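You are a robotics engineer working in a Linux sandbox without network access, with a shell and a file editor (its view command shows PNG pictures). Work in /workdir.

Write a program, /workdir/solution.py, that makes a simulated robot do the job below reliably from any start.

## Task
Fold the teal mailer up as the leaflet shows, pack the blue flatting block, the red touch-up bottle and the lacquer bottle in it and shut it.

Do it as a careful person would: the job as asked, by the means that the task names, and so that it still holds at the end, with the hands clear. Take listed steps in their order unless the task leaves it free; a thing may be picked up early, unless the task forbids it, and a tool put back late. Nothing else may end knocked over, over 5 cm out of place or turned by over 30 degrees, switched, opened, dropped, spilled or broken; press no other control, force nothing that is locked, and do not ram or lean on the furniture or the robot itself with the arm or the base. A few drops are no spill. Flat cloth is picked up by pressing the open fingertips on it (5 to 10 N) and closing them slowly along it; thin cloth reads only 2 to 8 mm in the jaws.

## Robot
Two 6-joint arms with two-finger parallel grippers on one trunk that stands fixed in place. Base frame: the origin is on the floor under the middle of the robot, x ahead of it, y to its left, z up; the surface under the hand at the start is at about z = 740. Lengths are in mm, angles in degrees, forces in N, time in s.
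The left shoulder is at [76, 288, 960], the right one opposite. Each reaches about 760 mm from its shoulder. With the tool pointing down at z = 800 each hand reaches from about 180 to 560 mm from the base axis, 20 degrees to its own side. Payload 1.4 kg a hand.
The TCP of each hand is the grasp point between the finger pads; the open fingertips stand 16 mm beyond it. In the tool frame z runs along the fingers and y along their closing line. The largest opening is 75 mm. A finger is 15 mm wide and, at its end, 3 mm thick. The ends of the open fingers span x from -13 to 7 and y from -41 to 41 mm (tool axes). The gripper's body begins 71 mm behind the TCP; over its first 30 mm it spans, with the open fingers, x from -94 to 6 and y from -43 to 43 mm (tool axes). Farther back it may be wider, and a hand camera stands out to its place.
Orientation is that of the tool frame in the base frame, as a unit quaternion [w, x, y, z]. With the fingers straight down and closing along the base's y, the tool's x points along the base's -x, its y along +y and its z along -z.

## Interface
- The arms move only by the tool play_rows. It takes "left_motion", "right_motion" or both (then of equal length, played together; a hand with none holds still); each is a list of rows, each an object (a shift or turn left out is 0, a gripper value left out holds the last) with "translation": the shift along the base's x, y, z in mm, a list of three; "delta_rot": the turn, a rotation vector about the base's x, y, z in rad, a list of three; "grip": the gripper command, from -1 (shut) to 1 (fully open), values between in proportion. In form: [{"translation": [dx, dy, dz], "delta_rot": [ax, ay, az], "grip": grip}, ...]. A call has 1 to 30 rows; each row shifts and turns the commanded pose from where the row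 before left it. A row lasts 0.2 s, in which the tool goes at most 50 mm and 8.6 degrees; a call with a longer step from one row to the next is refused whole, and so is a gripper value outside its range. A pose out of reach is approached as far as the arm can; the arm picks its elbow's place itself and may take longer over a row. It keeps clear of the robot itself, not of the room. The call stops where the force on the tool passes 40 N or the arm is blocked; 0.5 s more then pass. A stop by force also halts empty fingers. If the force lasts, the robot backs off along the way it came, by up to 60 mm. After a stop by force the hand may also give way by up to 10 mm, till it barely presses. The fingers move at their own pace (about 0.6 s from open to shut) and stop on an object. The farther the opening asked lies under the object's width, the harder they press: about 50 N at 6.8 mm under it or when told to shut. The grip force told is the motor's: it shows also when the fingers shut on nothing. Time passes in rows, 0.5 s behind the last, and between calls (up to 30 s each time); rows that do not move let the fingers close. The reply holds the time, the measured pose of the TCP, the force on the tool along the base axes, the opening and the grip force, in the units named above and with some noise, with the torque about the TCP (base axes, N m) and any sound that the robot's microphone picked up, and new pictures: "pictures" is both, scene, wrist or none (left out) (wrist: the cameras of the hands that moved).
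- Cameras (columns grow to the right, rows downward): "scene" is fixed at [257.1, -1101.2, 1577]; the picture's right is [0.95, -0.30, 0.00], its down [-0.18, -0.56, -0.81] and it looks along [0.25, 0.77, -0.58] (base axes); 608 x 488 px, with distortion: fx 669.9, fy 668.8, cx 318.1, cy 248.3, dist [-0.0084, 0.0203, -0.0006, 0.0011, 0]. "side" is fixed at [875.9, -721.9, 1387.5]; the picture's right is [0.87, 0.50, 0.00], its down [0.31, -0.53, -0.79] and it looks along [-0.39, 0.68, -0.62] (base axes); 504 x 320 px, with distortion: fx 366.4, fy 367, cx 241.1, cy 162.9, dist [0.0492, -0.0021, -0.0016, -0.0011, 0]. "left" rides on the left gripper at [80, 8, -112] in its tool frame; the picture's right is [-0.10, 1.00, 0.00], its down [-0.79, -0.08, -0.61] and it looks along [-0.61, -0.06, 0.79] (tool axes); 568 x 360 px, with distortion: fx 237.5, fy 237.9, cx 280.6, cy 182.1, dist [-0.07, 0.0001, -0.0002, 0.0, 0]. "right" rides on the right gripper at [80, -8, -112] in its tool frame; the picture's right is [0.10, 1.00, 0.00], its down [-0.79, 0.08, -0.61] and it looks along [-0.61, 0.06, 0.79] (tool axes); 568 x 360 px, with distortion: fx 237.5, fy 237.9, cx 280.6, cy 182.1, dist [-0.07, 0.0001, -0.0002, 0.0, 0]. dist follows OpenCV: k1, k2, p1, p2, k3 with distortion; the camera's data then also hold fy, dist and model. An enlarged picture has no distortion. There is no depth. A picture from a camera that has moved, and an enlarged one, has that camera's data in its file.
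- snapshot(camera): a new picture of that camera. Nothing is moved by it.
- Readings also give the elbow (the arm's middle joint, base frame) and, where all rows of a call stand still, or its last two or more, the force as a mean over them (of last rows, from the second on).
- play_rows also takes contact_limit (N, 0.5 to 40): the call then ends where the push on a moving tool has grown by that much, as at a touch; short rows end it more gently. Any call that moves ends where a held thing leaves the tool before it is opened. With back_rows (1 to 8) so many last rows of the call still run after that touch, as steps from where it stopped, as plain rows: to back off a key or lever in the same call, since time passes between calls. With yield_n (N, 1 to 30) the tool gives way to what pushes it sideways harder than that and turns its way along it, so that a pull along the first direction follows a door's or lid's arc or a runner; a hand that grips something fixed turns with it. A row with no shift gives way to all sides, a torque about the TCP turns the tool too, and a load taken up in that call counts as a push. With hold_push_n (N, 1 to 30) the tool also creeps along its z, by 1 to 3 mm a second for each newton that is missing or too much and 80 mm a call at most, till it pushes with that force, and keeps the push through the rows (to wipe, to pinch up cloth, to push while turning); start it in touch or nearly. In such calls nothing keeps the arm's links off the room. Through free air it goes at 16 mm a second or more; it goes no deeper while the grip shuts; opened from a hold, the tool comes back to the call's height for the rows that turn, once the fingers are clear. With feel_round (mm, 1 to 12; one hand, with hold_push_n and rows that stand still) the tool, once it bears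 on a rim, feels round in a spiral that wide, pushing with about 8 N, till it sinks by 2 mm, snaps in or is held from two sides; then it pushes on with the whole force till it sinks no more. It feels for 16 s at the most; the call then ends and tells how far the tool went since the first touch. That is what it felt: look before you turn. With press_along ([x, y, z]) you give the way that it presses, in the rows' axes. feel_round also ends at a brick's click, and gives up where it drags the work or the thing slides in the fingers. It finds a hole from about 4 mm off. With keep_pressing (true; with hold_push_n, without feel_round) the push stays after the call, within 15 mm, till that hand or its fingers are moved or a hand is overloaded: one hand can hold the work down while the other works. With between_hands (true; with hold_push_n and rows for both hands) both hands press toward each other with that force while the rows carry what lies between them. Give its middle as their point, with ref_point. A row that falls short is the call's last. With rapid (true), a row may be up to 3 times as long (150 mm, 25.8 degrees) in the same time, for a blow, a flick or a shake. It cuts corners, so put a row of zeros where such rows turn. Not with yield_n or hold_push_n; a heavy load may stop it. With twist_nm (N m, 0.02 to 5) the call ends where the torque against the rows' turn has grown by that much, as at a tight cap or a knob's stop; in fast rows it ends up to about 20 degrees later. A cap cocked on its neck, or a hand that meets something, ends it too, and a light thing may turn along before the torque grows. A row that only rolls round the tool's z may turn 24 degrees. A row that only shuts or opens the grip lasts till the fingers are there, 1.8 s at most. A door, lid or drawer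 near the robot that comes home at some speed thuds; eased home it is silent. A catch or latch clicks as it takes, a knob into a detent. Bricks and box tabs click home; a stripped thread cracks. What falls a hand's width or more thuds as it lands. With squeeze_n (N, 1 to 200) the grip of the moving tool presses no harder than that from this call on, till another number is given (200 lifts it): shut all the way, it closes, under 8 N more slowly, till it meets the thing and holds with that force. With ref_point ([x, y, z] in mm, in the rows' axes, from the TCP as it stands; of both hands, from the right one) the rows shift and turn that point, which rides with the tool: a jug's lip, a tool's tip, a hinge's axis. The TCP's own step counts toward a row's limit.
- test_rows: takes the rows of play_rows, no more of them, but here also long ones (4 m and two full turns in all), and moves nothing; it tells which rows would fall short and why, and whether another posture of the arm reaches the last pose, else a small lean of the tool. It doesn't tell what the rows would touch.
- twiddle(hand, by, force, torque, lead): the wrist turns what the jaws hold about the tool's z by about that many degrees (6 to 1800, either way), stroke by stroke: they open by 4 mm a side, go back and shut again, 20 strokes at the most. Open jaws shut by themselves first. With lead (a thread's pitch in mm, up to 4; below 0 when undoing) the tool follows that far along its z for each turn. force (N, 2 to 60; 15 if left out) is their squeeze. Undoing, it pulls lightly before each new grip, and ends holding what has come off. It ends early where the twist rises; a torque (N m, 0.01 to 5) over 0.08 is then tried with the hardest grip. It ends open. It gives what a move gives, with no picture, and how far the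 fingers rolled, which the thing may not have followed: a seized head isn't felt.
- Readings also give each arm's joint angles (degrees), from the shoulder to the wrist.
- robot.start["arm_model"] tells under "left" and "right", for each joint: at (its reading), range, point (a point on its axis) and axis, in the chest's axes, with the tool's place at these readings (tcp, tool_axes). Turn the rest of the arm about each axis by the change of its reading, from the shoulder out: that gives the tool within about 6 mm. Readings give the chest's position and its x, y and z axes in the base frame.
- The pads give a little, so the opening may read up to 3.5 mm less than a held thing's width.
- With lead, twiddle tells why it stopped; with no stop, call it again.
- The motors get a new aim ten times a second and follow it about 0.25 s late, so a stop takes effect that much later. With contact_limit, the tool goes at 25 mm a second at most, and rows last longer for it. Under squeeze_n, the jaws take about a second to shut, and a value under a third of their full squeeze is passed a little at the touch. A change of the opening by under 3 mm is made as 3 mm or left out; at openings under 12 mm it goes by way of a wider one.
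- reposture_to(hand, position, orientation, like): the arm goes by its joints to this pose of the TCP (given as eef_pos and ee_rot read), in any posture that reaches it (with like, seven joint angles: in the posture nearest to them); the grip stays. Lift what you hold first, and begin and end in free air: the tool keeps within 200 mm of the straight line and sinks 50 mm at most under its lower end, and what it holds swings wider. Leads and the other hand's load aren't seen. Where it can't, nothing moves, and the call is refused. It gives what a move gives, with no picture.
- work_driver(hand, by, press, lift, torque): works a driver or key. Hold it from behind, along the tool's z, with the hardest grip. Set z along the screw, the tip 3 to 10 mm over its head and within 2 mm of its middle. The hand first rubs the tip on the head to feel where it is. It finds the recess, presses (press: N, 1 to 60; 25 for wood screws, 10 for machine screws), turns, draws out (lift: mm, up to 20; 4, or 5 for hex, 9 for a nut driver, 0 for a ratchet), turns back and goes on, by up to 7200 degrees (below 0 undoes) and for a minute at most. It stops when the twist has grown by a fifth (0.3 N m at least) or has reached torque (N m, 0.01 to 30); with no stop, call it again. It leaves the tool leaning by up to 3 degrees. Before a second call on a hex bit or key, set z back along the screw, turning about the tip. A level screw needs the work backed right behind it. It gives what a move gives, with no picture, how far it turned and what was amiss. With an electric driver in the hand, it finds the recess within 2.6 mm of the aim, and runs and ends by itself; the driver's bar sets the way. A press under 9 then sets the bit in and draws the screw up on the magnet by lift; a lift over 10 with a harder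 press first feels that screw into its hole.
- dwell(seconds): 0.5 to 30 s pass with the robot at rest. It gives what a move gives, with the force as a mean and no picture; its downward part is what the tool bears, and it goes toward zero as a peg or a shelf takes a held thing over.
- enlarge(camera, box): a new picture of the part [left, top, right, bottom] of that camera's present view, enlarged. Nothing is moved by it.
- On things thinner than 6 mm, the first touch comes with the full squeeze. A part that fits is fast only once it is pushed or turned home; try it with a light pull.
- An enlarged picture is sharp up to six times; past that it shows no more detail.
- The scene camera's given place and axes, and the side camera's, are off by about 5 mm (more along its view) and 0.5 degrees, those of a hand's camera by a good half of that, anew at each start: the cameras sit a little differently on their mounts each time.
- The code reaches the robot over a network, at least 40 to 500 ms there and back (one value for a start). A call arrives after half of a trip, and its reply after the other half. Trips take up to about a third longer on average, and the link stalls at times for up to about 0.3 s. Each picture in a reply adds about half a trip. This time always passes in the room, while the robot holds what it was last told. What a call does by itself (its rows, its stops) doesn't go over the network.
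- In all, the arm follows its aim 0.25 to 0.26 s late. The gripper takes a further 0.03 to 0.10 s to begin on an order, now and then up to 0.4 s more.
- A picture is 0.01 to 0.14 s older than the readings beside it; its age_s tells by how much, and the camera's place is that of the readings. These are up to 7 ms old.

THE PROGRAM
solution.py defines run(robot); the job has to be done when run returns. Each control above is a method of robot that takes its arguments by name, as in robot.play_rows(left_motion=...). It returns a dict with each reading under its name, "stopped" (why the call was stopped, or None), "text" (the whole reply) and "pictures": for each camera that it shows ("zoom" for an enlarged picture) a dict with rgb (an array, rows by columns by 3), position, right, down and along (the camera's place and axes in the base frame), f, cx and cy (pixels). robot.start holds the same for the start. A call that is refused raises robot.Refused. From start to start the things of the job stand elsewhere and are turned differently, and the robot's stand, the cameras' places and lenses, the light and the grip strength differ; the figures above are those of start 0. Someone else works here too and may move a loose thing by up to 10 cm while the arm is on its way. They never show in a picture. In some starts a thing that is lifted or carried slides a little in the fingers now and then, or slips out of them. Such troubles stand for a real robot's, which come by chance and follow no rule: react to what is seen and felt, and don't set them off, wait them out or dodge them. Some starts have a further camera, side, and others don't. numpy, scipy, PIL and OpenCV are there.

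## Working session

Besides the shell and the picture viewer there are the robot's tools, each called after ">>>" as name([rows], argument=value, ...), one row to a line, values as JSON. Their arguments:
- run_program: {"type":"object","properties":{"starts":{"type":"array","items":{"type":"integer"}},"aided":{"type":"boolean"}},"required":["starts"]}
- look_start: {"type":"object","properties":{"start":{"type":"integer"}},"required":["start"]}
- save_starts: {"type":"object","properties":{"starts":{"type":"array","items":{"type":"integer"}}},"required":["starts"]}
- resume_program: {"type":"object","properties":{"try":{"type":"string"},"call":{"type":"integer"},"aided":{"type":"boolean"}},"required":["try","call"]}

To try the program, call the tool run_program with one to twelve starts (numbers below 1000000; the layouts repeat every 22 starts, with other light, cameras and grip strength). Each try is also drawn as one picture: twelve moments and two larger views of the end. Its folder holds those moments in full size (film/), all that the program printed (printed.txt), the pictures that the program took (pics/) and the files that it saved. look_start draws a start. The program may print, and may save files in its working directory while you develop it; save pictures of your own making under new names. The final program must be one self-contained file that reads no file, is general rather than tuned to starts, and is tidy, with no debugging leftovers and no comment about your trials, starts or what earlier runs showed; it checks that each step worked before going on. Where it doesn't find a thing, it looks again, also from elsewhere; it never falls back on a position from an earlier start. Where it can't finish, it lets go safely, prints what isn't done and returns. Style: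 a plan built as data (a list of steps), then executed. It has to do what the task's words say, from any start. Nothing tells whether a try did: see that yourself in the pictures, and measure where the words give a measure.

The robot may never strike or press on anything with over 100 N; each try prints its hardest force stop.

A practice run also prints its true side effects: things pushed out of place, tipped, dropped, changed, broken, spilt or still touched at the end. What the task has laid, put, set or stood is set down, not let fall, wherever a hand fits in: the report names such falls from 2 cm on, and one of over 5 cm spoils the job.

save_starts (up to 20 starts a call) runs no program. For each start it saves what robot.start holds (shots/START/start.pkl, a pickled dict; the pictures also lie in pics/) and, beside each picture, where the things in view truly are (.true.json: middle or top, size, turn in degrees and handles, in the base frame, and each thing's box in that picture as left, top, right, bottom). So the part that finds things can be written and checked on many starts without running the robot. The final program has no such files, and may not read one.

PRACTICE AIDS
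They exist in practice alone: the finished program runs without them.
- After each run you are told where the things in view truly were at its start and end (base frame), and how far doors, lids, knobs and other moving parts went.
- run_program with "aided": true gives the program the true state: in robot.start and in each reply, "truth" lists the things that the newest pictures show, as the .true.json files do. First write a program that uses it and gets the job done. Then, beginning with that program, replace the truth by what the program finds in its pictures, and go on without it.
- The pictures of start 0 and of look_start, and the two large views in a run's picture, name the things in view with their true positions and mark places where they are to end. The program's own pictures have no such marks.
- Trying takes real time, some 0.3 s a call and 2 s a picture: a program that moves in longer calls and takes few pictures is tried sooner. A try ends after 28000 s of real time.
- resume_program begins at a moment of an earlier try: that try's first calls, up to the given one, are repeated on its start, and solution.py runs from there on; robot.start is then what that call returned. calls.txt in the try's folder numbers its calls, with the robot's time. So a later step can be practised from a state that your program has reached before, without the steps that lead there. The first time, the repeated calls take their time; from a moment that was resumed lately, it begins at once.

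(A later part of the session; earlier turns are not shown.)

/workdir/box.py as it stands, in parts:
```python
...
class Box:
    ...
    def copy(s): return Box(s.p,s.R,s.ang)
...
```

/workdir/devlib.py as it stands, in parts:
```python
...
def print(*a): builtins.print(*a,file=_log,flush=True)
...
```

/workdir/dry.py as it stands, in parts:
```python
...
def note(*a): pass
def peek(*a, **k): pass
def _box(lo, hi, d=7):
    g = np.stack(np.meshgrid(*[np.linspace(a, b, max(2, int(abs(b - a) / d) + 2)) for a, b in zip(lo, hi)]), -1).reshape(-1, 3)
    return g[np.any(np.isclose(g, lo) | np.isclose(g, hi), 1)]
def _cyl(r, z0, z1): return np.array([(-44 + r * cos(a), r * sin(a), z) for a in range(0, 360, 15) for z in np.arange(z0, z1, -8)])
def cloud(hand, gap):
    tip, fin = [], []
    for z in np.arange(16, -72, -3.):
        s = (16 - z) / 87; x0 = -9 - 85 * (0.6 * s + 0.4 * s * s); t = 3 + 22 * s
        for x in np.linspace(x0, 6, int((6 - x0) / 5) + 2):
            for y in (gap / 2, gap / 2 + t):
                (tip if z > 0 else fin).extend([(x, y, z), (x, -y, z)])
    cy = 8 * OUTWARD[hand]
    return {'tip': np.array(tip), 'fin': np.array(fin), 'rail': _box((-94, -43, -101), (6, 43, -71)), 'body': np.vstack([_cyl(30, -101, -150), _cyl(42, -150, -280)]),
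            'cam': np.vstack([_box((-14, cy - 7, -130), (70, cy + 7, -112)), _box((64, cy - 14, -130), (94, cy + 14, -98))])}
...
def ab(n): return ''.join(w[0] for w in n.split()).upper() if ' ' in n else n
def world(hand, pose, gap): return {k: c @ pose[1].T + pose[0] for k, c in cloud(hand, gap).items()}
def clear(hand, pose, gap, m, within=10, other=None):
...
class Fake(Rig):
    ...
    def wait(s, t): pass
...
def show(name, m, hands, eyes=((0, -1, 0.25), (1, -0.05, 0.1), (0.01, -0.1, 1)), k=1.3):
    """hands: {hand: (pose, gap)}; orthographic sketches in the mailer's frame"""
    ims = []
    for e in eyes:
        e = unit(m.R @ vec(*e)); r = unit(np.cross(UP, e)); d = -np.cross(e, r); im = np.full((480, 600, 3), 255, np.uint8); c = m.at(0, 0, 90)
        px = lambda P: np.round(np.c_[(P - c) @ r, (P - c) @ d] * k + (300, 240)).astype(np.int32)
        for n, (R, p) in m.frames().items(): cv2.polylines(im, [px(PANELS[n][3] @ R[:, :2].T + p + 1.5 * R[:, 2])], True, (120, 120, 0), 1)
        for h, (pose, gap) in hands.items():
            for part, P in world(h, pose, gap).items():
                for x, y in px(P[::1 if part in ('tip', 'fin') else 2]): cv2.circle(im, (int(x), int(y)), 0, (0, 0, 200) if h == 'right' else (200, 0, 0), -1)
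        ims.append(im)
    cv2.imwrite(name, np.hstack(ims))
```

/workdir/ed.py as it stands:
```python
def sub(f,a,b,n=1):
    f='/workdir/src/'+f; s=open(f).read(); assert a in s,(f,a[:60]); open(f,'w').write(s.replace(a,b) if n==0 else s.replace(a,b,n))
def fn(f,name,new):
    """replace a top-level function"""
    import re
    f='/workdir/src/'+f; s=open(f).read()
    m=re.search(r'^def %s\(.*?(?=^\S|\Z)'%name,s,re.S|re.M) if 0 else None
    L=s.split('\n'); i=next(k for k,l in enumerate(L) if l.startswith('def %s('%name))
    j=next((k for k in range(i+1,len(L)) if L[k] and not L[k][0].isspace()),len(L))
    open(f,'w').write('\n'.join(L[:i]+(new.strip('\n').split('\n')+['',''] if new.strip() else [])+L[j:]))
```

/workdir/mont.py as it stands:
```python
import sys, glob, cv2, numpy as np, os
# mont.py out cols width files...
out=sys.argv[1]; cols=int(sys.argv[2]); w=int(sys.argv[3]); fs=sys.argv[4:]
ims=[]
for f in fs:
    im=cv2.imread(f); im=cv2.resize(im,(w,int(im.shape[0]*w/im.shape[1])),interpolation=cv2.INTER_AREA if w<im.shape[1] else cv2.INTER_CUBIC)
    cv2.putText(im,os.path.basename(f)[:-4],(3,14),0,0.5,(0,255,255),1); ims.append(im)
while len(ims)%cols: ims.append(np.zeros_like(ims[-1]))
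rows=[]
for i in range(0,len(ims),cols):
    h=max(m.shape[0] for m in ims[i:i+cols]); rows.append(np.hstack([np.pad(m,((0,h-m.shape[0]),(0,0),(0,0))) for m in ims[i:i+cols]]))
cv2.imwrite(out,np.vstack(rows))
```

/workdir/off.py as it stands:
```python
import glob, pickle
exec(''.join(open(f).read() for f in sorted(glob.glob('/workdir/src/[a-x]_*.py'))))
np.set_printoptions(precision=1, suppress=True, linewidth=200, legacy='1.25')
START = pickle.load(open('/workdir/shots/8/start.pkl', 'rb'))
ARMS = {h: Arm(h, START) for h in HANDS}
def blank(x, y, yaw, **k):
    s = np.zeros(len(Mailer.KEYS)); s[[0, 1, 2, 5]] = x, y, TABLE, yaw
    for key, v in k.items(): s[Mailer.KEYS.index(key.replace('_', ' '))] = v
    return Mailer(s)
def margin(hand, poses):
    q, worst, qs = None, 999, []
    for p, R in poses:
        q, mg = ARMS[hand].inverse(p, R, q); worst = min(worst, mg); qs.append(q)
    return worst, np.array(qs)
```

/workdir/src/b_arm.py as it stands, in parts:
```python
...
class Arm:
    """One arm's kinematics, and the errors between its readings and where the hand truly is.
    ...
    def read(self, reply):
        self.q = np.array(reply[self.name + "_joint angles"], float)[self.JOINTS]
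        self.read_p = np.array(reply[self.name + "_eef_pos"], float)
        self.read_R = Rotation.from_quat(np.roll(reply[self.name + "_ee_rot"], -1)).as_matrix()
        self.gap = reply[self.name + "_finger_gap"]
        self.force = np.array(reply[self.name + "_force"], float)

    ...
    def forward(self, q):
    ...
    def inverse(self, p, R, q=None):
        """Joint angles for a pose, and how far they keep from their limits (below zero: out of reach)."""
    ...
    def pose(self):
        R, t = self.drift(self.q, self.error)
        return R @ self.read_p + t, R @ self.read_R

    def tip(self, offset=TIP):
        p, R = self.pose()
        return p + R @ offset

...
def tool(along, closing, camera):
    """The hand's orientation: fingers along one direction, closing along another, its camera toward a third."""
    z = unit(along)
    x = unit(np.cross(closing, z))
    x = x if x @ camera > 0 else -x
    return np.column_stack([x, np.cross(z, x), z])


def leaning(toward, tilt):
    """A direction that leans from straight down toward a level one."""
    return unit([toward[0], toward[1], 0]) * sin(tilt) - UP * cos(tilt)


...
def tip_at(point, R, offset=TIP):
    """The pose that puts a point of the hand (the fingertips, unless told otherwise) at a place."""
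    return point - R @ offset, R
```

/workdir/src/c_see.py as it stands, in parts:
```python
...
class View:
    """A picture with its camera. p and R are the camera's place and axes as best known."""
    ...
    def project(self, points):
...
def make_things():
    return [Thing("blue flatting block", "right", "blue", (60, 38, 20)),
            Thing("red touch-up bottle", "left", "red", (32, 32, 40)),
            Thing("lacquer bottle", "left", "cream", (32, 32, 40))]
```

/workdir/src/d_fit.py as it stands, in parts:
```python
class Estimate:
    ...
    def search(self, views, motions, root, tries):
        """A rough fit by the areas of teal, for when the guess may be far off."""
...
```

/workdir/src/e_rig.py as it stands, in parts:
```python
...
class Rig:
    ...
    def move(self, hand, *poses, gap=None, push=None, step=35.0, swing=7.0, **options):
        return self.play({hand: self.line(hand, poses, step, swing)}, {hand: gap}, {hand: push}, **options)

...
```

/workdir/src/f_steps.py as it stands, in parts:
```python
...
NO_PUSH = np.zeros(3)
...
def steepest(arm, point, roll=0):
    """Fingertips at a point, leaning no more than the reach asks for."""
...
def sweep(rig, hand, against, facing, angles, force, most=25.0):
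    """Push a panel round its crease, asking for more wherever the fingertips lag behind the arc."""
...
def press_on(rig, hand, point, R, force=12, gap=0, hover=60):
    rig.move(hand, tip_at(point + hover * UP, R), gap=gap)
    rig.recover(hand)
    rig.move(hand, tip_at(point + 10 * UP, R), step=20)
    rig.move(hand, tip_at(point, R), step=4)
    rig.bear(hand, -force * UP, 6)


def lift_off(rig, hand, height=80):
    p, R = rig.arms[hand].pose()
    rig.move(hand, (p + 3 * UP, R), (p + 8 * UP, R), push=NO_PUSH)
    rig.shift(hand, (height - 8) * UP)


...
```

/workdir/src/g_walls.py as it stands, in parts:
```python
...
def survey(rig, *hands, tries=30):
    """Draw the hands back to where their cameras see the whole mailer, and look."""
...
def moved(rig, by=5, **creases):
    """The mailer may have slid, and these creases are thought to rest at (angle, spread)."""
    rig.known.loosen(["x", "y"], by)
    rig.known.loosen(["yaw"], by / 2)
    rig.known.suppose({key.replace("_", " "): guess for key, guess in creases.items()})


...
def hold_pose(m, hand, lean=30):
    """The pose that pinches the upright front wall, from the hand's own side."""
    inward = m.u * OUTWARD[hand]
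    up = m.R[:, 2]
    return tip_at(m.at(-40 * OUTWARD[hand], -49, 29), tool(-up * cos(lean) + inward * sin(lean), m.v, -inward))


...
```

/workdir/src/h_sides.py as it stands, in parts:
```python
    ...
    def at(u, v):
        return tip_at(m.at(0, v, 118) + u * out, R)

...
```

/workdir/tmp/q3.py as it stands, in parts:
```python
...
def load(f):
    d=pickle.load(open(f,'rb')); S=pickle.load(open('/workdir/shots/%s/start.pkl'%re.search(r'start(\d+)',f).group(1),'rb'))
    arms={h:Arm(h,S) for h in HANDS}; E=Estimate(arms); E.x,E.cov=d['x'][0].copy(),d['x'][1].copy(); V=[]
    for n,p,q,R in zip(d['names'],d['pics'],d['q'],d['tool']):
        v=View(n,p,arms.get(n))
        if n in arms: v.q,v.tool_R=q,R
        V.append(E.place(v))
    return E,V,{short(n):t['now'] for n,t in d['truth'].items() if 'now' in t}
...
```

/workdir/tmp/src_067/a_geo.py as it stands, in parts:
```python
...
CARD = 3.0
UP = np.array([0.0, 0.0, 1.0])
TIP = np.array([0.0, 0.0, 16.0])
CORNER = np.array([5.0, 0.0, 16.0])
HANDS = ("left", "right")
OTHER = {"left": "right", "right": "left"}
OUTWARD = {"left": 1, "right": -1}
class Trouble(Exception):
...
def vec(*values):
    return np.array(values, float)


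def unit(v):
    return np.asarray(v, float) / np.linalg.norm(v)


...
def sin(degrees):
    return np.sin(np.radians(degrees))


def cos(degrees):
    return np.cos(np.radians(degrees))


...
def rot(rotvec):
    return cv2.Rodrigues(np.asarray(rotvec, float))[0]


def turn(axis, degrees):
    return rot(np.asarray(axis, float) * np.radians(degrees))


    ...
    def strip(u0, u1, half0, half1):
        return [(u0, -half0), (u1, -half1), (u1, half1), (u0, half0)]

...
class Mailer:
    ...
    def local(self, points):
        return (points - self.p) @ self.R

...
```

```bash
cd /workdir && cp tmp/h_sides.keep src/h_sides.py; W=230 ./lg | sed -E "s/ (LFE|LBE|RFE|RBE|RO|RT|RI)=[0-9]+//g" | head -24; python mont.py m.jpg 4 420 runs/069_start0/v*_scene.jpg
```

```text
--- 069_start0
== step 11 fold the left side wall up and lock it call 418
-- hold_front [right] 418
pinch 2.0
-- right_back [left] 423
-- close_side [left] 427
[-3 99 56 25] [-4.5 2.7 0.3] [3. 4.3 0.4] [ 0.5 -0.5 0.5] [ 10.4 24.6 138.7 -36.3 48.2 41.9] [ 1. 1.6 -0.8] [-0.02 0.02 0.00] [ 46.2 -52.3 27.1]
peek 436 [414.0, -16.0, 742.0] y-96.0 t1 front=91 LI=3 LO=80 LT=3
[-2 98 56 50] [-2.4 2.5 1.6] [2.6 2.3 1.7] [-0. -0.3 0.4] [ 9.5 27.1 138.8 -38.5 47.3 41.4] [-0.2 0.1 0.6] [-0.01 0.00 -0.01] [ 46.3 -52.4 27.1]
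peek 438 [414.0, -16.0, 742.0] y-95.0 t0 front=91 LI=3 LO=83 LT=3
[17 96 54 50] [-5.5 1.5 -2.3] [ 2. 5.4 -2.4] [0.3 0.5 0.7] [ 13.1 27.1 138.4 -38. 51.6 42.9] [0.9 2.2 0.8] [-0.04 -0.02 -0.03] [ 46.4 -52.4 27. ]
peek 440 [414.0, -16.0, 742.0] y-95.0 t0 front=91 LI=5 LT=7
[31 86 50 49] [-8.8 6. 1.8] [6.3 8.6 1.7] [-0.3 -0.6 1.3] [ 16.1 26.8 137.3 -36.9 56.7 42.6] [ 0.8 3.2 -0.3] [-0.10 0.03 -0.05] [ 46.7 -52.3 26.9]
peek 442 [414.0, -17.0, 742.0] y-96.0 t0 front=90 LI=11 LT=27
[38 70 36 46] [-1.9 7.3 6.3] [7. 1.8 6.4] [-1. -0.8 0.6] [ 23.1 23.5 132. -22.6 70.4 37.7] [-0.3 2.4 1.1] [-0.08 -0.03 -0.02] [ 47.1 -52.4 27. ]
peek 444 [414.0, -18.0, 741.0] y-96.0 t0 front=90 LI=9 LT=69
[38 53 20 40] [ 3.9 7.5 10.5] [ 6.6 -3.7 11. ] [-2. -1.2 0.2] [ 30.5 23.2 124.8 -9.1 86. 34.4] [0.3 0. 1.6] [-0.03 0.05 0.02] [ 47.1 -52.4 27. ]
peek 446 [414.0, -18.0, 741.0] y-96.0 t0 front=90 LI=9 LT=94
[35 36 10 36] [ 1.6 20.2 21.2] [19. -1.8 22.4] [-4.4 -2.8 3. ] [ 33.5 25.2 119.9 -4. 95.8 35.2] [-1.9 5.4 4.9] [-0.80 -0.01 0.22] [ 47.5 -51.3 26.9]
peek 448 [416.0, -20.0, 741.0] y-98.0 t0 front=90 LI=23 LT=99
[32 12 -5 36] [ 9.6 39.9 37.6] [ 37.5 -10.3 40.6] [-10.1 -6.2 8.2] [ 38.2 31.1 109.9 4.3 109.9 39.9] [-2.4 8.7 9.6] [-2.0 0.22 0.62] [ 51.4 -45.9 26.9]
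peek 450 [426.0, -31.0, 741.0] y-104.0 t0 front=90 LI=59 LT=98
FAILED 450 [close_side] KeyError() Traceback (most recent call last): File "solution.py", line 1990, in call try: step(rig, *a) ~~~~^^^^^^^^^ File "solution.py", line 1446, in close_side raise KeyError KeyError
CRASH Traceback (most recent call last): File "solution.py", line 1996, in run if not achieve(rig, goal, [(logged(f), *a) for f, *a in steps], ATTEMPTS): return ~~~~~~~^^^^^^^^^^^^^^^^^^^^^^^^^^^^^^^^^^^^^^^^^^^^^^^^^^^^^^^^^^^ Fi
```

View /workdir/m.jpg

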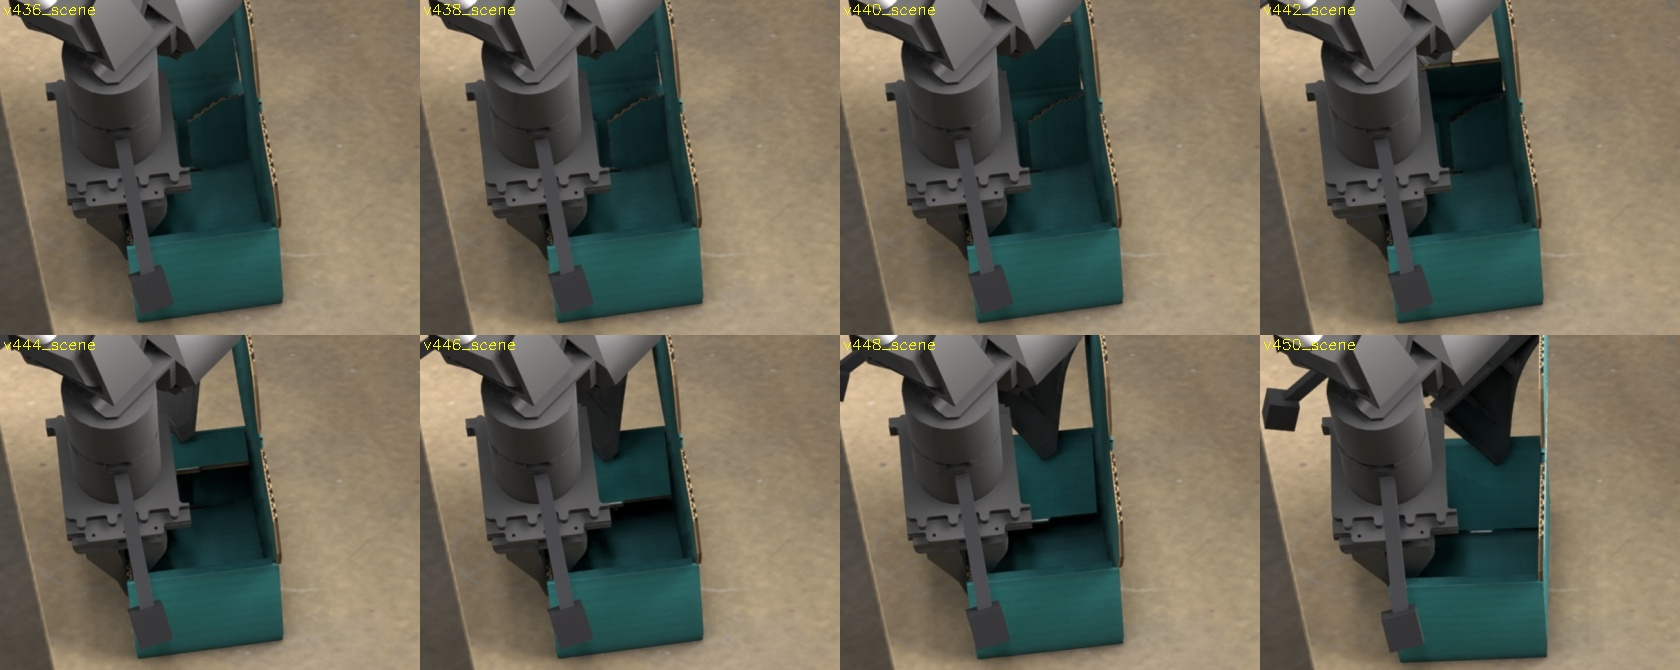

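```bash
cd /workdir && cat > tmp/c1.py <<'EOF'
exec(open('/workdir/dry.py').read())
a=ARMS['left']; b=ARMS['right']
m=blank(403,-3,-93.2)
hp=hold_pose(m,'right'); qr=b.inverse(*hp)[0]; print('right joints',m.local(b.forward(qr)[2]))
for q,dp,dr in (([30.5,23.2,124.8,-9.1,86,34.4],[6.6,-3.7,11],[-2,-1.2,.2]),([33.5,25.2,119.9,-4,95.8,35.2],[19,-1.8,22.4],[-4.4,-2.8,3]),([38.2,31.1,109.9,4.3,109.9,39.9],[37.5,-10.3,40.6],[-10.1,-6.2,8.2])):
    q=vec(*q); p,R,pts,ax=a.forward(q)
    qc=a.inverse(p-dp,rot(-np.radians(dr))@R,q)[0]
    print('dq',q-qc,'tau',np.radians(q-qc)*Arm.STIFFNESS); print(m.local(pts)[2:], m.local(p))
    W=world('left',(p,R),36); O=world('right',hp,2)
    print({k+'-'+k2:round(cKDTree(v2).query(v)[0].min()) for k,v in W.items() for k2,v2 in O.items() if cKDTree(v2).query(v)[0].min()<60})
print(b.forward(b.q0)[2]-b.tcp, b.R0)
EOF
python tmp/c1.py
```

```text
right joints [[ 315.8 -325.9  179.1]
 [ 303.2 -310.3  220. ]
 [ 223.8 -211.5  451.6]
 [ 108.8  -68.6  278.4]
 [  69.9  -20.   222.2]
 [  75.5  -49.   178.3]]
dq [-0.5 -0.9 -0.3 -0.8 -1.   0.5] tau [-0.6 -1.3 -0.5 -0.1 -0.2  0.1]
[[-226.3 -249.2  462.6]
 [-143.5  -88.7  286.6]
 [-107.5  -19.   256.9]
 [-108.4  -26.   204.4]] [-52.    9.4  83.4]
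{'fin-fin': 40, 'fin-rail': 39, 'rail-fin': 41, 'rail-rail': 40}
dq [-1.7 -2.2 -0.4 -2.  -0.9  2.2] tau [-2.4 -3.1 -0.5 -0.3 -0.2  0.4]
[[-216.4 -245.1  458.9]
 [-120.9  -81.6  292.2]
 [ -81.9  -15.   259.5]
 [ -89.4  -20.7  207.4]] [-51.1  21.2  81.4]
{'fin-fin': 28, 'fin-rail': 28, 'rail-fin': 28, 'rail-rail': 28}
dq [-2.8 -3.9 -1.1 -3.8 -0.6  7. ] tau [-3.9 -5.4 -1.6 -0.7 -0.1  1.2]
[[-193.5 -231.3  446. ]
 [ -78.4  -66.8  293.4]
 [ -35.6   -5.8  255. ]
 [ -53.2  -10.   205.3]] [-40.6  39.5  76.9]
{'fin-fin': 22, 'fin-rail': 14, 'fin-body': 55, 'rail-fin': 5, 'rail-rail': 3, 'rail-body': 40, 'body-fin': 41, 'body-rail': 36, 'cam-fin': 34, 'cam-rail': 30}
[[-265.8 -219.3  -33.7]
 [-249.4 -207.8    7.2]
 [-165.6 -148.9  250.5]
 [  40.6   -4.   240.8]
 [  74.2   19.5  167.6]
 [  42.3   -2.5  131.5]] [[-1. -0.  0.]
 [ 0.  1.  0.]
 [-0.  0. -1.]]
```

```bash
cd /workdir && cat >> tmp/c1.py <<'EOF'
print('----')
for q,dp,dr in (([33.5,25.2,119.9,-4,95.8,35.2],[19,-1.8,22.4],[-4.4,-2.8,3]),([38.2,31.1,109.9,4.3,109.9,39.9],[37.5,-10.3,40.6],[-10.1,-6.2,8.2])):
    q=vec(*q); p,R,pts,ax=a.forward(q); qc=a.inverse(p-dp,rot(-np.radians(dr))@R,q)[0]; dq=q-qc
    G=np.stack(np.meshgrid(np.arange(-130,110,10),np.arange(-120,121,10),np.arange(-220,20,10)),-1).reshape(-1,3); res=[]
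    for g in G:
        J=np.degrees(np.cross(ax,p+R@g-pts)/1000/Arm.STIFFNESS[:,None]); F=np.linalg.lstsq(J,dq,rcond=None)[0]; res.append((np.linalg.norm(J@F-dq),*g,*F@m.R,*m.local(p+R@g)))
    res=np.array(sorted(res)); print(res[:40:4])
EOF
python tmp/c1.py | sed -n '/----/,$p'; python mont.py m.jpg 2 700 runs/069_start0/v448_scene.jpg runs/069_start0/v450_scene.jpg;  ls runs/069_start0/film
```

```text
----
[[   0.3  -60.   -80.  -120.    -9.7   -3.1    6.6  -13.7    0.5  231.6]
 [   0.3  -90.   -10.  -210.    -9.7   -3.4    6.5 -106.8  -30.   297.2]
 [   0.3  -60.  -100.  -100.    -9.7   -3.5    6.3    9.9   12.7  222.1]
 [   0.3  -60.   -70.  -130.    -9.7   -2.8    6.8  -25.5   -5.6  236.4]
 [   0.3  -90.     0.  -220.   -10.2   -3.9    6.9 -118.6  -36.1  302. ]
 [   0.3  -70.   -80.  -120.   -10.    -4.2    6.5  -15.6    8.5  237.2]
 [   0.3  -60.  -110.   -90.    -9.7   -3.6    6.1   21.8   18.8  217.3]
 [   0.3  -40.  -120.   -60.    -9.7   -3.3    7.1   42.    20.6  185.9]
 [   0.3  -90.   -20.  -200.    -9.2   -3.1    6.1  -95.   -23.9  292.4]
 [   0.4  -70.   -90.  -110.    -9.9   -4.3    6.3   -3.8   14.7  232.4]]
[[   1.3  -90.   -90.  -140.   -17.1   -6.5    9.6   25.2   31.9  254.2]
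 [   1.3 -110.   -10.  -200.   -17.5   -6.9    9.9  -58.9   -2.1  300.8]
 [   1.3  -90.  -100.  -130.   -17.4   -7.5    9.7   35.2   39.6  247.9]
 [   1.3  -90.  -110.  -130.   -16.6   -6.3    8.8   45.    41.   249.4]
 [   1.3 -120.     0.  -210.   -16.    -5.6    9.   -71.    -2.3  313.2]
 [   1.3 -110.   -40.  -180.   -15.8   -5.2    8.6  -29.    14.7  289.9]
 [   1.4 -110.     0.  -210.   -17.9   -8.1   10.   -69.    -9.9  307.1]
 [   1.4 -110.   -30.  -190.   -16.4   -6.1    8.9  -39.     7.   296.1]
 [   1.4 -100.   -30.  -180.   -18.2   -6.9   10.8  -36.7    5.7  282.2]
 [   1.4  -80.  -120.  -130.   -15.6   -4.     8.4   56.9   34.8  244.8]]
00_0s.png
01_47s.png
02_73s.png
03_112s.png
04_142s.png
05_202s.png
06_251s.png
07_348s.png
08_456s.png
09_646s.png
10_786s.png
11_913s.png
```

View /workdir/runs/069_start0/film.png

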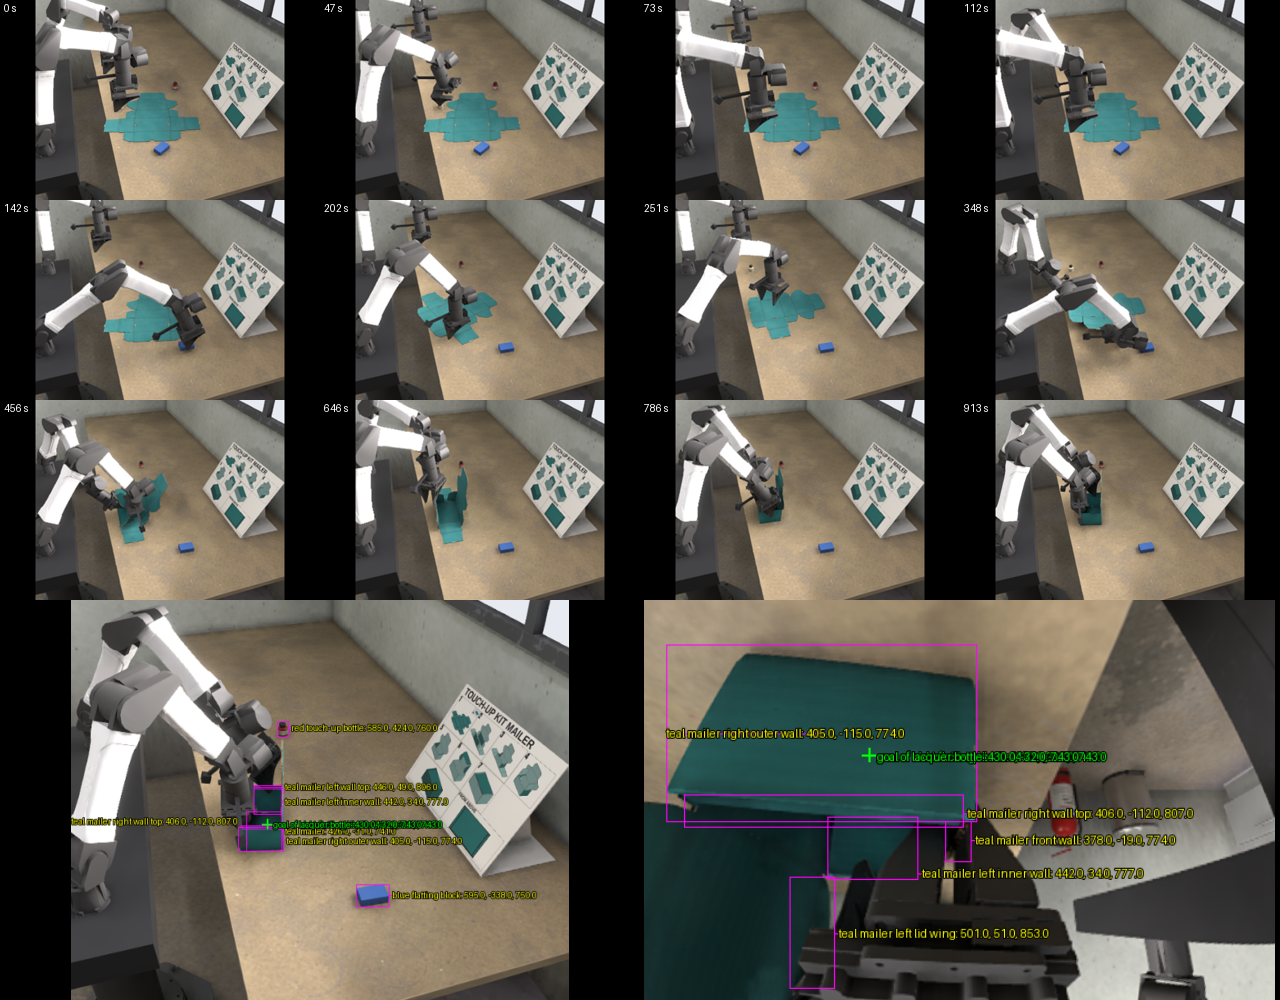

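```bash
cd /workdir && cat > tmp/c2.py <<'EOF'
exec(open('/workdir/dry.py').read())
def cyl(c,ax,r,a,b):
    e1=unit(np.cross(ax,[.3,.5,.81])); e2=np.cross(ax,e1)
    return [np.array([c+ax*t+r*(e1*cos(k)+e2*sin(k)) for k in range(0,361,20)]) for t in (a,b)]
def lumps(arm,q):
    p,R,pts,ax=arm.forward(q); roll=R[:,2]; o=p+R@vec(-44,0,0)
    out=ax[4]*np.sign(ax[4]@(p-arm.base)*1.0) if 0 else ax[4]
    c4=o+roll*((pts[4]-o)@roll)
    c3=pts[3]+ax[3]*((c4-pts[3])@ax[3])
    return p,R,c4,c3,ax
ims=[]
for s in (0,15,14,7):
    st=pickle.load(open('shots/%d/start.pkl'%s,'rb')); v=View('scene',st['pictures']['scene']); h='right' if v.p[1]<0 else 'left'
    arm=Arm(h,st); p,R,c4,c3,ax=lumps(arm,arm.q); print((c4-p)@R,(c3-p)@R,ax[3]@R,ax[4]@R)
    c=v.project(c4).astype(int); k=4; half=int(170*v.f[0]/np.linalg.norm(c4-v.p)); k=300/half
    M=np.float32([[k,0,300-k*c[0]],[0,k,300-k*c[1]]]); im=cv2.warpAffine(st['pictures']['scene']['rgb'][...,::-1],M,(600,600),flags=cv2.INTER_CUBIC).copy()
    px=lambda P:np.round((v.project(P)-c)*k+300).astype(np.int32)
    for P in cyl(c4,ax[4],30,-80,80)+cyl(c4,ax[4],30,-40,40): cv2.polylines(im,[px(P)],False,(0,0,255),1)
    for P in cyl(c3,ax[3],30,-35,35): cv2.polylines(im,[px(P)],False,(0,255,0),1)
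    for P in cyl(p+R@vec(-44,0,0),R[:,2],30,-101,-150): cv2.polylines(im,[px(P)],False,(255,0,0),1)
    for x,y in px(world(h,(p,R),75)['tip']): cv2.circle(im,(int(x),int(y)),0,(0,255,255),-1)
    ims.append(im)
cv2.imwrite('m.jpg',np.vstack([np.hstack(ims[:2]),np.hstack(ims[2:])]))
EOF
python tmp/c2.py
```

```text
[ -44.    -0.  -166.3] [ -43.8    0.6 -240.4] [0.3 1.  0. ] [ 1.  -0.3  0. ]
[ -44.     0.  -166.3] [ -43.7    0.4 -240.3] [0.5 0.9 0. ] [ 0.9 -0.5  0. ]
[ -44.     0.  -166.3] [ -43.7    0.4 -240.3] [0.6 0.8 0. ] [ 0.8 -0.6 -0. ]
[ -44.    -0.  -166.3] [ -44.3    0.2 -240.3] [-0.7  0.7  0. ] [-0.7 -0.7 -0. ]
```

View /workdir/m.jpg

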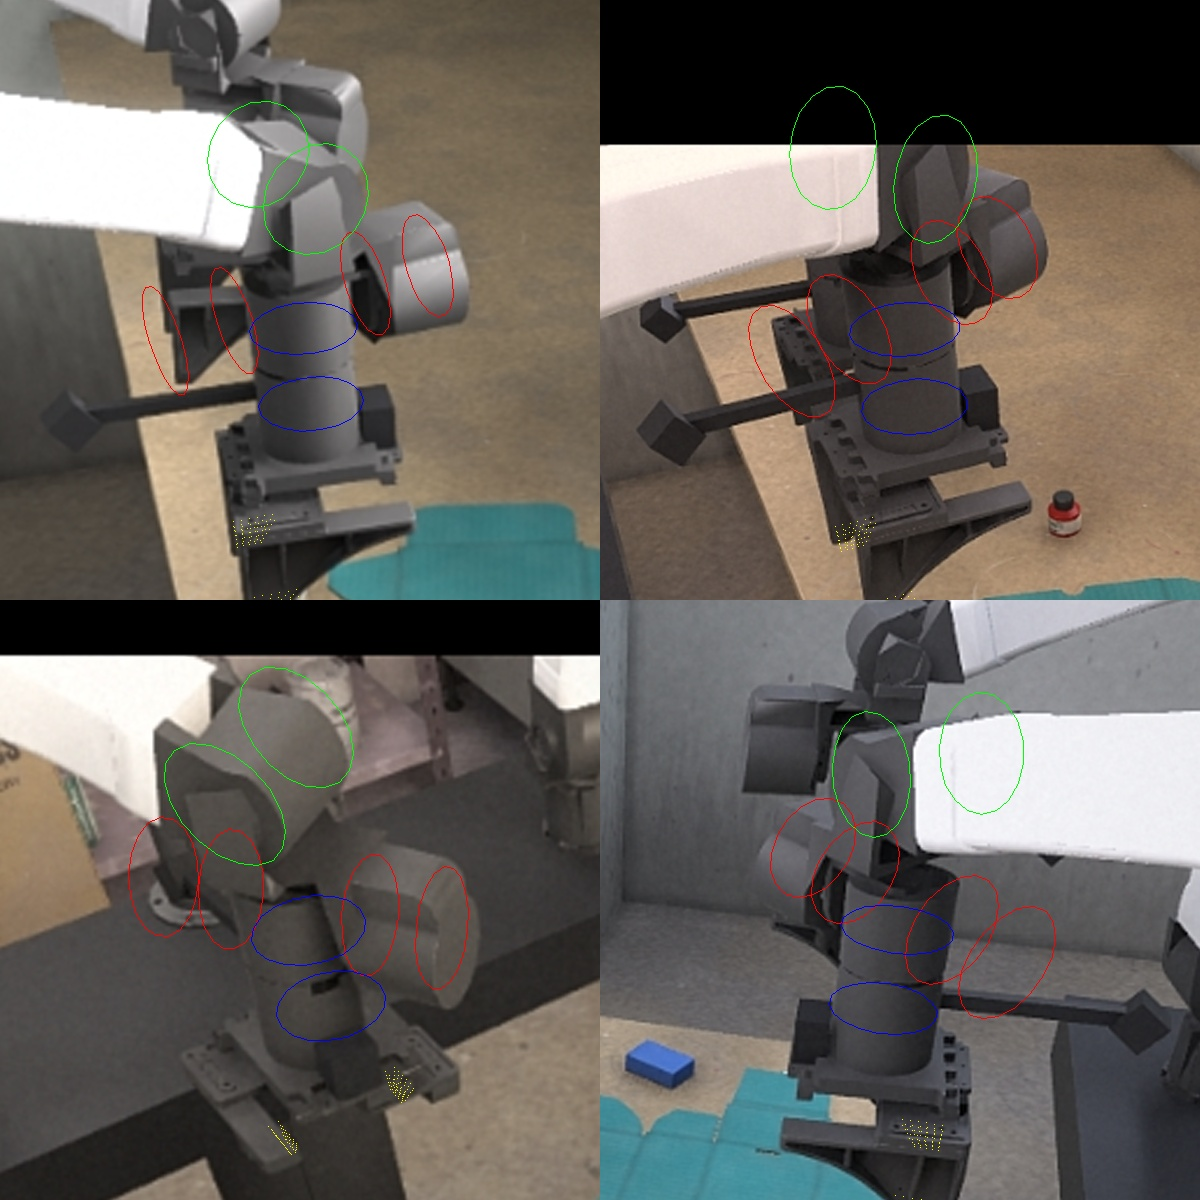

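```bash
cd /workdir && python - <<'EOF'
s=open('dry.py').read()
s=s.replace("""'body': np.vstack([_cyl(30, -101, -150), _cyl(42, -150, -280)]),""","""'body': np.vstack([_cyl(30, -101, -198), _box((-94, -14, -128), (-72, 14, -101))]),""")
s=s.replace("""def world(hand, pose, gap): return {k: c @ pose[1].T + pose[0] for k, c in cloud(hand, gap).items()}""","""def _tube(c, ax, r, a, b):
    e1 = unit(np.cross(ax, [.3, .5, .81])); e2 = np.cross(ax, e1)
    return np.array([c + ax * t + rr * (e1 * cos(k) + e2 * sin(k)) for k in range(0, 360, 20) for t, rr in [(t, r) for t in np.linspace(a, b, int(abs(b - a) / 10) + 2)] + [(t, f * r) for t in (a, b) for f in (.3, .65)]])
def wrist(hand, pose):
    arm = ARMS[hand]; q = arm.inverse(*pose)[0]; p, R, pts, ax = arm.forward(q); c4 = p + R @ vec(-44, 0, -166.3); c3 = pts[3] + ax[3] * ((c4 - pts[3]) @ ax[3]); c2 = pts[2] + ax[2] * ((c4 - pts[2]) @ ax[2])
    _, _, p0, a0 = arm.forward(arm.q0); sg = np.sign(a0[4] @ (arm.tcp - arm.base))
    return {'lump': _tube(c4, sg * ax[4], 34, 30, 96), 'pitch': np.vstack([_tube(c3, ax[3], 32, -37, 37), _tube(c3, unit(c2 - c3), 36, 30, 200)])}
def world(hand, pose, gap): return {k: c @ pose[1].T + pose[0] for k, c in cloud(hand, gap).items()} | wrist(hand, pose)""")
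s=s.replace("P[::1 if part in ('tip', 'fin') else 2]","P")
open('dry.py','w').write(s)
EOF
cat > tmp/c3.py <<'EOF'
exec(open('/workdir/dry.py').read())
def gapof(A,B):
    return min((round(cKDTree(b).query(a)[0].min()),ka+'-'+kb) for ka,a in A.items() for kb,b in B.items())
def hp(m,hand,u,w,lean):
    inward = m.u * OUTWARD[hand]
    return tip_at(m.at(-u * OUTWARD[hand], -49, w), tool(-UP * cos(lean) + inward * sin(lean), m.v, -inward))
for m in (blank(394,-8,-91),blank(405,-10,-97)):
 for hand in HANDS:
  inward = OUTWARD[hand] * m.u; foot = m.at(0, -8) - 87.2 * inward
  def upper_tip(across, height, lean, gap):
    R = turn(np.cross(inward, UP), lean) @ tool(leaning(m.v, 28), m.u, -m.v)
    return tip_at(foot + across * inward + height * UP, R, CORNER + vec(0, np.sign(R[:, 1] @ inward) * gap / 2, 0))
  for u,w,lean in ((40,29,30),(40,36,38),(34,38,45),(28,40,50),(24,42,55)):
    P=hp(m,OTHER[hand],u,w,lean); O=world(OTHER[hand],P,2)
    box=blank(m['x'],m['y'],m['yaw'],front=90,back=90,**{f'{OTHER[hand]}_{n}':90 for n in ('outer','top','inner','front_ear','back_ear')})
    print(hand,u,w,lean,'mg%.0f'%ARMS[OTHER[hand]].inverse(*P)[1],[gapof(world(hand,upper_tip(*s),s[3]),O) for s in ((35,36,10,36),(32,12,-5,36),(10,20,-7,16),(8,20,-2,10))],{k:round(v) for k,v in clear(OTHER[hand],P,2,box).items() if 'front' not in k})
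EOF
python tmp/c3.py
```

```text
left 40 29 30 mg55 [(38, 'lump-lump'), (2, 'lump-lump'), (1, 'lump-lump'), (8, 'lump-lump')] {'fin:RT': 8, 'fin:RI': 8, 'lump:tuck': 3}
left 40 36 38 mg49 [(66, 'lump-lump'), (20, 'lump-lump'), (23, 'lump-lump'), (37, 'lump-lump')] {'fin:RFE': 8, 'fin:RO': 10, 'fin:RT': 4, 'fin:RI': 4, 'lump:tuck': 10}
left 34 38 45 mg46 [(75, 'fin-fin'), (34, 'lump-lump'), (38, 'lump-lump'), (54, 'lump-lump')] {'fin:RFE': 8, 'fin:RO': 9, 'fin:RT': 4, 'fin:RI': 4}
left 28 40 50 mg43 [(74, 'fin-fin'), (37, 'lump-rail'), (46, 'lump-rail'), (61, 'lump-rail')] {'fin:RFE': 9, 'fin:RO': 9, 'fin:RT': 5, 'fin:RI': 5}
left 24 42 55 mg41 [(70, 'fin-tip'), (41, 'lump-rail'), (49, 'lump-rail'), (65, 'lump-rail')] {'fin:RFE': 8, 'fin:RO': 8, 'fin:RT': 4, 'fin:RI': 4}
right 40 29 30 mg58 [(37, 'lump-lump'), (3, 'lump-lump'), (2, 'lump-lump'), (10, 'lump-lump')] {'fin:LT': 8, 'fin:LI': 8, 'lump:tuck': 4}
right 40 36 38 mg52 [(66, 'lump-lump'), (20, 'lump-lump'), (23, 'lump-lump'), (37, 'lump-lump')] {'fin:LFE': 8, 'fin:LO': 10, 'fin:LT': 4, 'fin:LI': 4, 'lump:tuck': 9}
right 34 38 45 mg49 [(75, 'fin-fin'), (34, 'lump-rail'), (38, 'lump-lump'), (54, 'lump-lump')] {'fin:LFE': 8, 'fin:LO': 9, 'fin:LT': 4, 'fin:LI': 4}
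right 28 40 50 mg46 [(74, 'fin-fin'), (37, 'lump-rail'), (45, 'lump-rail'), (61, 'lump-rail')] {'fin:LFE': 9, 'fin:LO': 9, 'fin:LT': 5, 'fin:LI': 5}
right 24 42 55 mg42 [(70, 'fin-tip'), (41, 'lump-rail'), (49, 'lump-rail'), (65, 'lump-rail')] {'fin:LFE': 8, 'fin:LO': 8, 'fin:LT': 4, 'fin:LI': 4}
left 40 29 30 mg55 [(47, 'lump-lump'), (3, 'lump-lump'), (0, 'lump-lump'), (17, 'lump-lump')] {'fin:RT': 8, 'fin:RI': 8, 'lump:tuck': 8}
left 40 36 38 mg49 [(68, 'fin-rail'), (17, 'lump-lump'), (22, 'lump-lump'), (41, 'lump-lump')] {'fin:RFE': 8, 'fin:RO': 10, 'fin:RT': 4, 'fin:RI': 4}
left 34 38 45 mg44 [(75, 'fin-fin'), (34, 'lump-lump'), (40, 'lump-lump'), (59, 'lump-lump')] {'fin:RFE': 8, 'fin:RO': 9, 'fin:RT': 4, 'fin:RI': 4}
left 28 40 50 mg42 [(74, 'fin-fin'), (45, 'lump-lump'), (51, 'lump-lump'), (69, 'lump-lump')] {'fin:RFE': 9, 'fin:RO': 9, 'fin:RT': 5, 'fin:RI': 5}
left 24 42 55 mg39 [(70, 'fin-tip'), (50, 'lump-rail'), (59, 'lump-rail'), (70, 'rail-fin')] {'fin:RFE': 8, 'fin:RO': 8, 'fin:RT': 4, 'fin:RI': 4}
right 40 29 30 mg59 [(42, 'lump-lump'), (6, 'lump-lump'), (6, 'lump-lump'), (19, 'lump-lump')] {'fin:LT': 8, 'fin:LI': 8, 'lump:tuck': -1}
right 40 36 38 mg54 [(68, 'fin-rail'), (18, 'lump-rail'), (25, 'lump-rail'), (42, 'lump-rail')] {'fin:LFE': 8, 'fin:LO': 10, 'fin:LT': 4, 'fin:LI': 4, 'lump:tuck': 7}
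right 34 38 45 mg47 [(75, 'fin-fin'), (25, 'lump-rail'), (33, 'lump-rail'), (50, 'lump-rail')] {'fin:LFE': 8, 'fin:LO': 9, 'fin:LT': 4, 'fin:LI': 4}
right 28 40 50 mg42 [(74, 'fin-fin'), (28, 'lump-rail'), (36, 'lump-rail'), (52, 'lump-rail')] {'fin:LFE': 9, 'fin:LO': 9, 'fin:LT': 5, 'fin:LI': 5}
right 24 42 55 mg37 [(70, 'fin-tip'), (33, 'lump-rail'), (40, 'lump-rail'), (56, 'lump-rail')] {'fin:LFE': 8, 'fin:LO': 8, 'fin:LT': 4, 'fin:LI': 4}
```

```bash
cd /workdir && python - <<'EOF'
exec(open('/workdir/ed.py').read())
fn('g_walls.py','hold_pose','''
def hold_pose(m, hand):
    """The pose that pinches the upright front wall from the hand's own side, its wrist well out of the other's way."""
    inward = m.u * OUTWARD[hand]
    return tip_at(m.at(-26 * OUTWARD[hand], -49, 37), tool(leaning(inward, 47), m.v, -inward))
''')
fn('g_walls.py','press_back','''
def press_back(rig):
    """Draw the standing lid forward and press on the back wall, so that it is bent well past upright too."""
    m, arm = rig.mailer, rig.arms["right"]

    def behind(angle, radius=None, off=6):
        radius = radius or np.interp(angle, (120, 135, 148), (135, 100, 58))
        return steepest(arm, m.at(15, 49 + radius * cos(angle) + off * sin(angle), radius * sin(angle) - off * cos(angle)))

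    first = m["back"] + m["lid"] * 2 / 3
    press_on(rig, "left", m.at(-178, 10, CARD), tool(leaning(m.u, 40), m.v, -m.u), 12)
    rig.move("right", behind(100, 255), behind(80, 255), behind(first, 250, 25), gap=0)
    rig.move("right", behind(first, 240, 45), behind(first, 180, 45), step=15)
    rig.move("right", *[behind(angle, 180, 25) for angle in np.arange(first + 10, 80, 12)], behind(90, 180), behind(105, 165), behind(120), step=12)
    sweep(rig, "right", behind, lambda angle: -UP, (132, 142, 149, 153), 4, 20)
    note(m.local(arm.tip()), m.local(behind(153)[0] + behind(153)[1] @ TIP), arm.force), peek(rig, "scene", "left")
    rig.wait(25)
    rig.move("right", behind(135, 75), behind(120), behind(105, 165), behind(90, 185), behind(78, 190, 35), step=10, push=NO_PUSH)
    rig.move("right", behind(78, 250, 25))
    lift_off(rig, "left", 100)
    moved(rig, 3, back=(86, 6), lid=(0, 5))
    rig.move("right", behind(115, 260))
    survey(rig)
''')
EOF
cat > tmp/q5.py <<'EOF'
exec(open('/workdir/dry.py').read())
def keep(*a): pass
def truth_of(n): return ''
import io,contextlib,re,sys
class Last(dict):
    def __missing__(s,k): return 0
X,Y,YAW=map(float,sys.argv[1:4]); PAT=sys.argv[4] if len(sys.argv)>4 else 'lump|pitch|body|HAND|cam|rail'
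st={}
rig=Fake(blank(X,Y,YAW)); rig.edge=250; rig.holder=None; rig.things=make_things(); rig.clicks=0; rig.robot=type('R',(),{'last':Last()})()
for t,p in zip(rig.things,((590,-335,750),(450,440,760),(560,490,760))): t.p=vec(*p)
def go(f,*a,**new):
    rig.known.x[60:]=blank(X,Y,YAW,**st).state; b=io.StringIO()
    with contextlib.redirect_stdout(b):
        try: f(rig,*a)
        except Trouble as e: pass
    r={}
    for l in b.getvalue().split('\n'):
        if ' mg' not in l: continue
        mg=float(l.split(' mg')[1][:3]); h=l[25]; sub=l[:24].strip().split('>')[-1]
        if mg<8: r[h+':'+sub+':mg']=min(mg,r.get(h+':'+sub+':mg',99))
        for k,v in re.findall(r'(\S+)=(\S+)',l):
            if re.search(PAT,k): r[h+':'+sub[:5]+':'+k]=min(float(v),r.get(h+':'+sub[:5]+':'+k,99))
    print(f.__name__,a,' '.join('%s=%d'%kv for kv in r.items())); st.update(new)
st.update(front=48,back=48); go(survey); go(fold_front,front=83); go(press_back,back=88)
for h in HANDS:
    go(hold_front,OTHER[h],front=90)
    for w in ('front','back'): go(fold_ear,h,w,**{f'{h}_{w}_ear':88})
for h in HANDS[::-1]:
    go(hold_front,OTHER[h]); go(right_back,h,back=90); go(close_side,h,**{f'{h}_{n}':90 for n in ('outer','top','inner')}); go(let_go); go(seat_side,h)
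for h in HANDS: go(hold_front,OTHER[h]); go(fold_wing,h,**{f'{h}_wing':90})
go(let_go); go(fold_tuck,tuck=45); go(back_up); go(shut_lid)
EOF
time python tmp/q5.py 394 -8 -92
```

```text
survey () 
fold_front () l:sweep:fin:HAND=30 l:sweep:rail:HAND=28 l:fold_:fin:HAND=32 l:fold_:rail:HAND=31
press_back () l:surve:lump:HAND=33
hold_front ('right',) 
fold_ear ('left', 'front') 
fold_ear ('left', 'back') l:sweep:rail:LW=-1 l:fold_:rail:LW=1
hold_front ('left',) 
fold_ear ('right', 'front') 
fold_ear ('right', 'back') r:sweep:rail:RW=-1 r:fold_:rail:RW=1
hold_front ('left',) 
right_back ('right',) 
close_side ('right',) r:close:rail:tuck=9 r:close:rail:lid=9 r:close:rail:RW=9 r:close:lump:tuck=6 r:close:lump:HAND=31
let_go () l:let_g:fin:HAND=45 l:let_g:rail:HAND=45 l:surve:fin:HAND=44 l:surve:rail:HAND=44
seat_side ('right',) r:seat_:lump:HAND=28 r:seat_:rail:HAND=41 r:seat_:pitch:HAND=17 r:seat_:lump:tuck=2 r:settl:lump:tuck=6 r:settl:pitch:HAND=18 r:lift_:lump:tuck=2 r:lift_:pitch:HAND=14 r:lift_:lump:HAND=20 r:lift_:rail:HAND=32 r:lift_:body:HAND=35 l:surve:fin:HAND=32 l:surve:rail:HAND=32 l:surve:lump:HAND=17 r:surve:rail:HAND=33 r:surve:lump:HAND=22 r:surve:pitch:HAND=32
hold_front ('right',) 
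right_back ('left',) 
close_side ('left',) l:close:rail:tuck=9 l:close:rail:lid=9 l:close:rail:LW=9 l:close:lump:tuck=4 l:close:lump:HAND=29
let_go () 
seat_side ('left',) l:seat_:lump:HAND=30 l:seat_:rail:HAND=42 l:seat_:pitch:HAND=17 l:seat_:lump:tuck=0 l:settl:lump:tuck=6 l:settl:pitch:HAND=17 l:lift_:lump:tuck=1 l:lift_:pitch:HAND=14 l:lift_:lump:HAND=23 l:lift_:rail:HAND=34 l:lift_:body:HAND=35 l:surve:rail:HAND=35 l:surve:lump:HAND=23 l:surve:pitch:HAND=32 r:surve:fin:HAND=35 r:surve:rail:HAND=35 r:surve:lump:HAND=23
hold_front ('right',) 
fold_wing ('left',) 
hold_front ('left',) l:hold_:rail:LW=-1 l:pinch:rail:LW=-1
fold_wing ('right',) 
let_go () l:let_g:rail:LW=-1
fold_tuck () r:fold_:rail:HAND=40 r:fold_:fin:HAND=40
back_up () l:back_:rail:back=9 l:back_:rail:lid=8 l:back_:rail:LW=8 l:back_:rail:LO=8
shut_lid () r:trace:rail:tuck=-1 r:shut_:rail:tuck=1 r:lift_:rail:tuck=1
real	0m45.118s
user	0m45.161s
sys	0m0.060s
```

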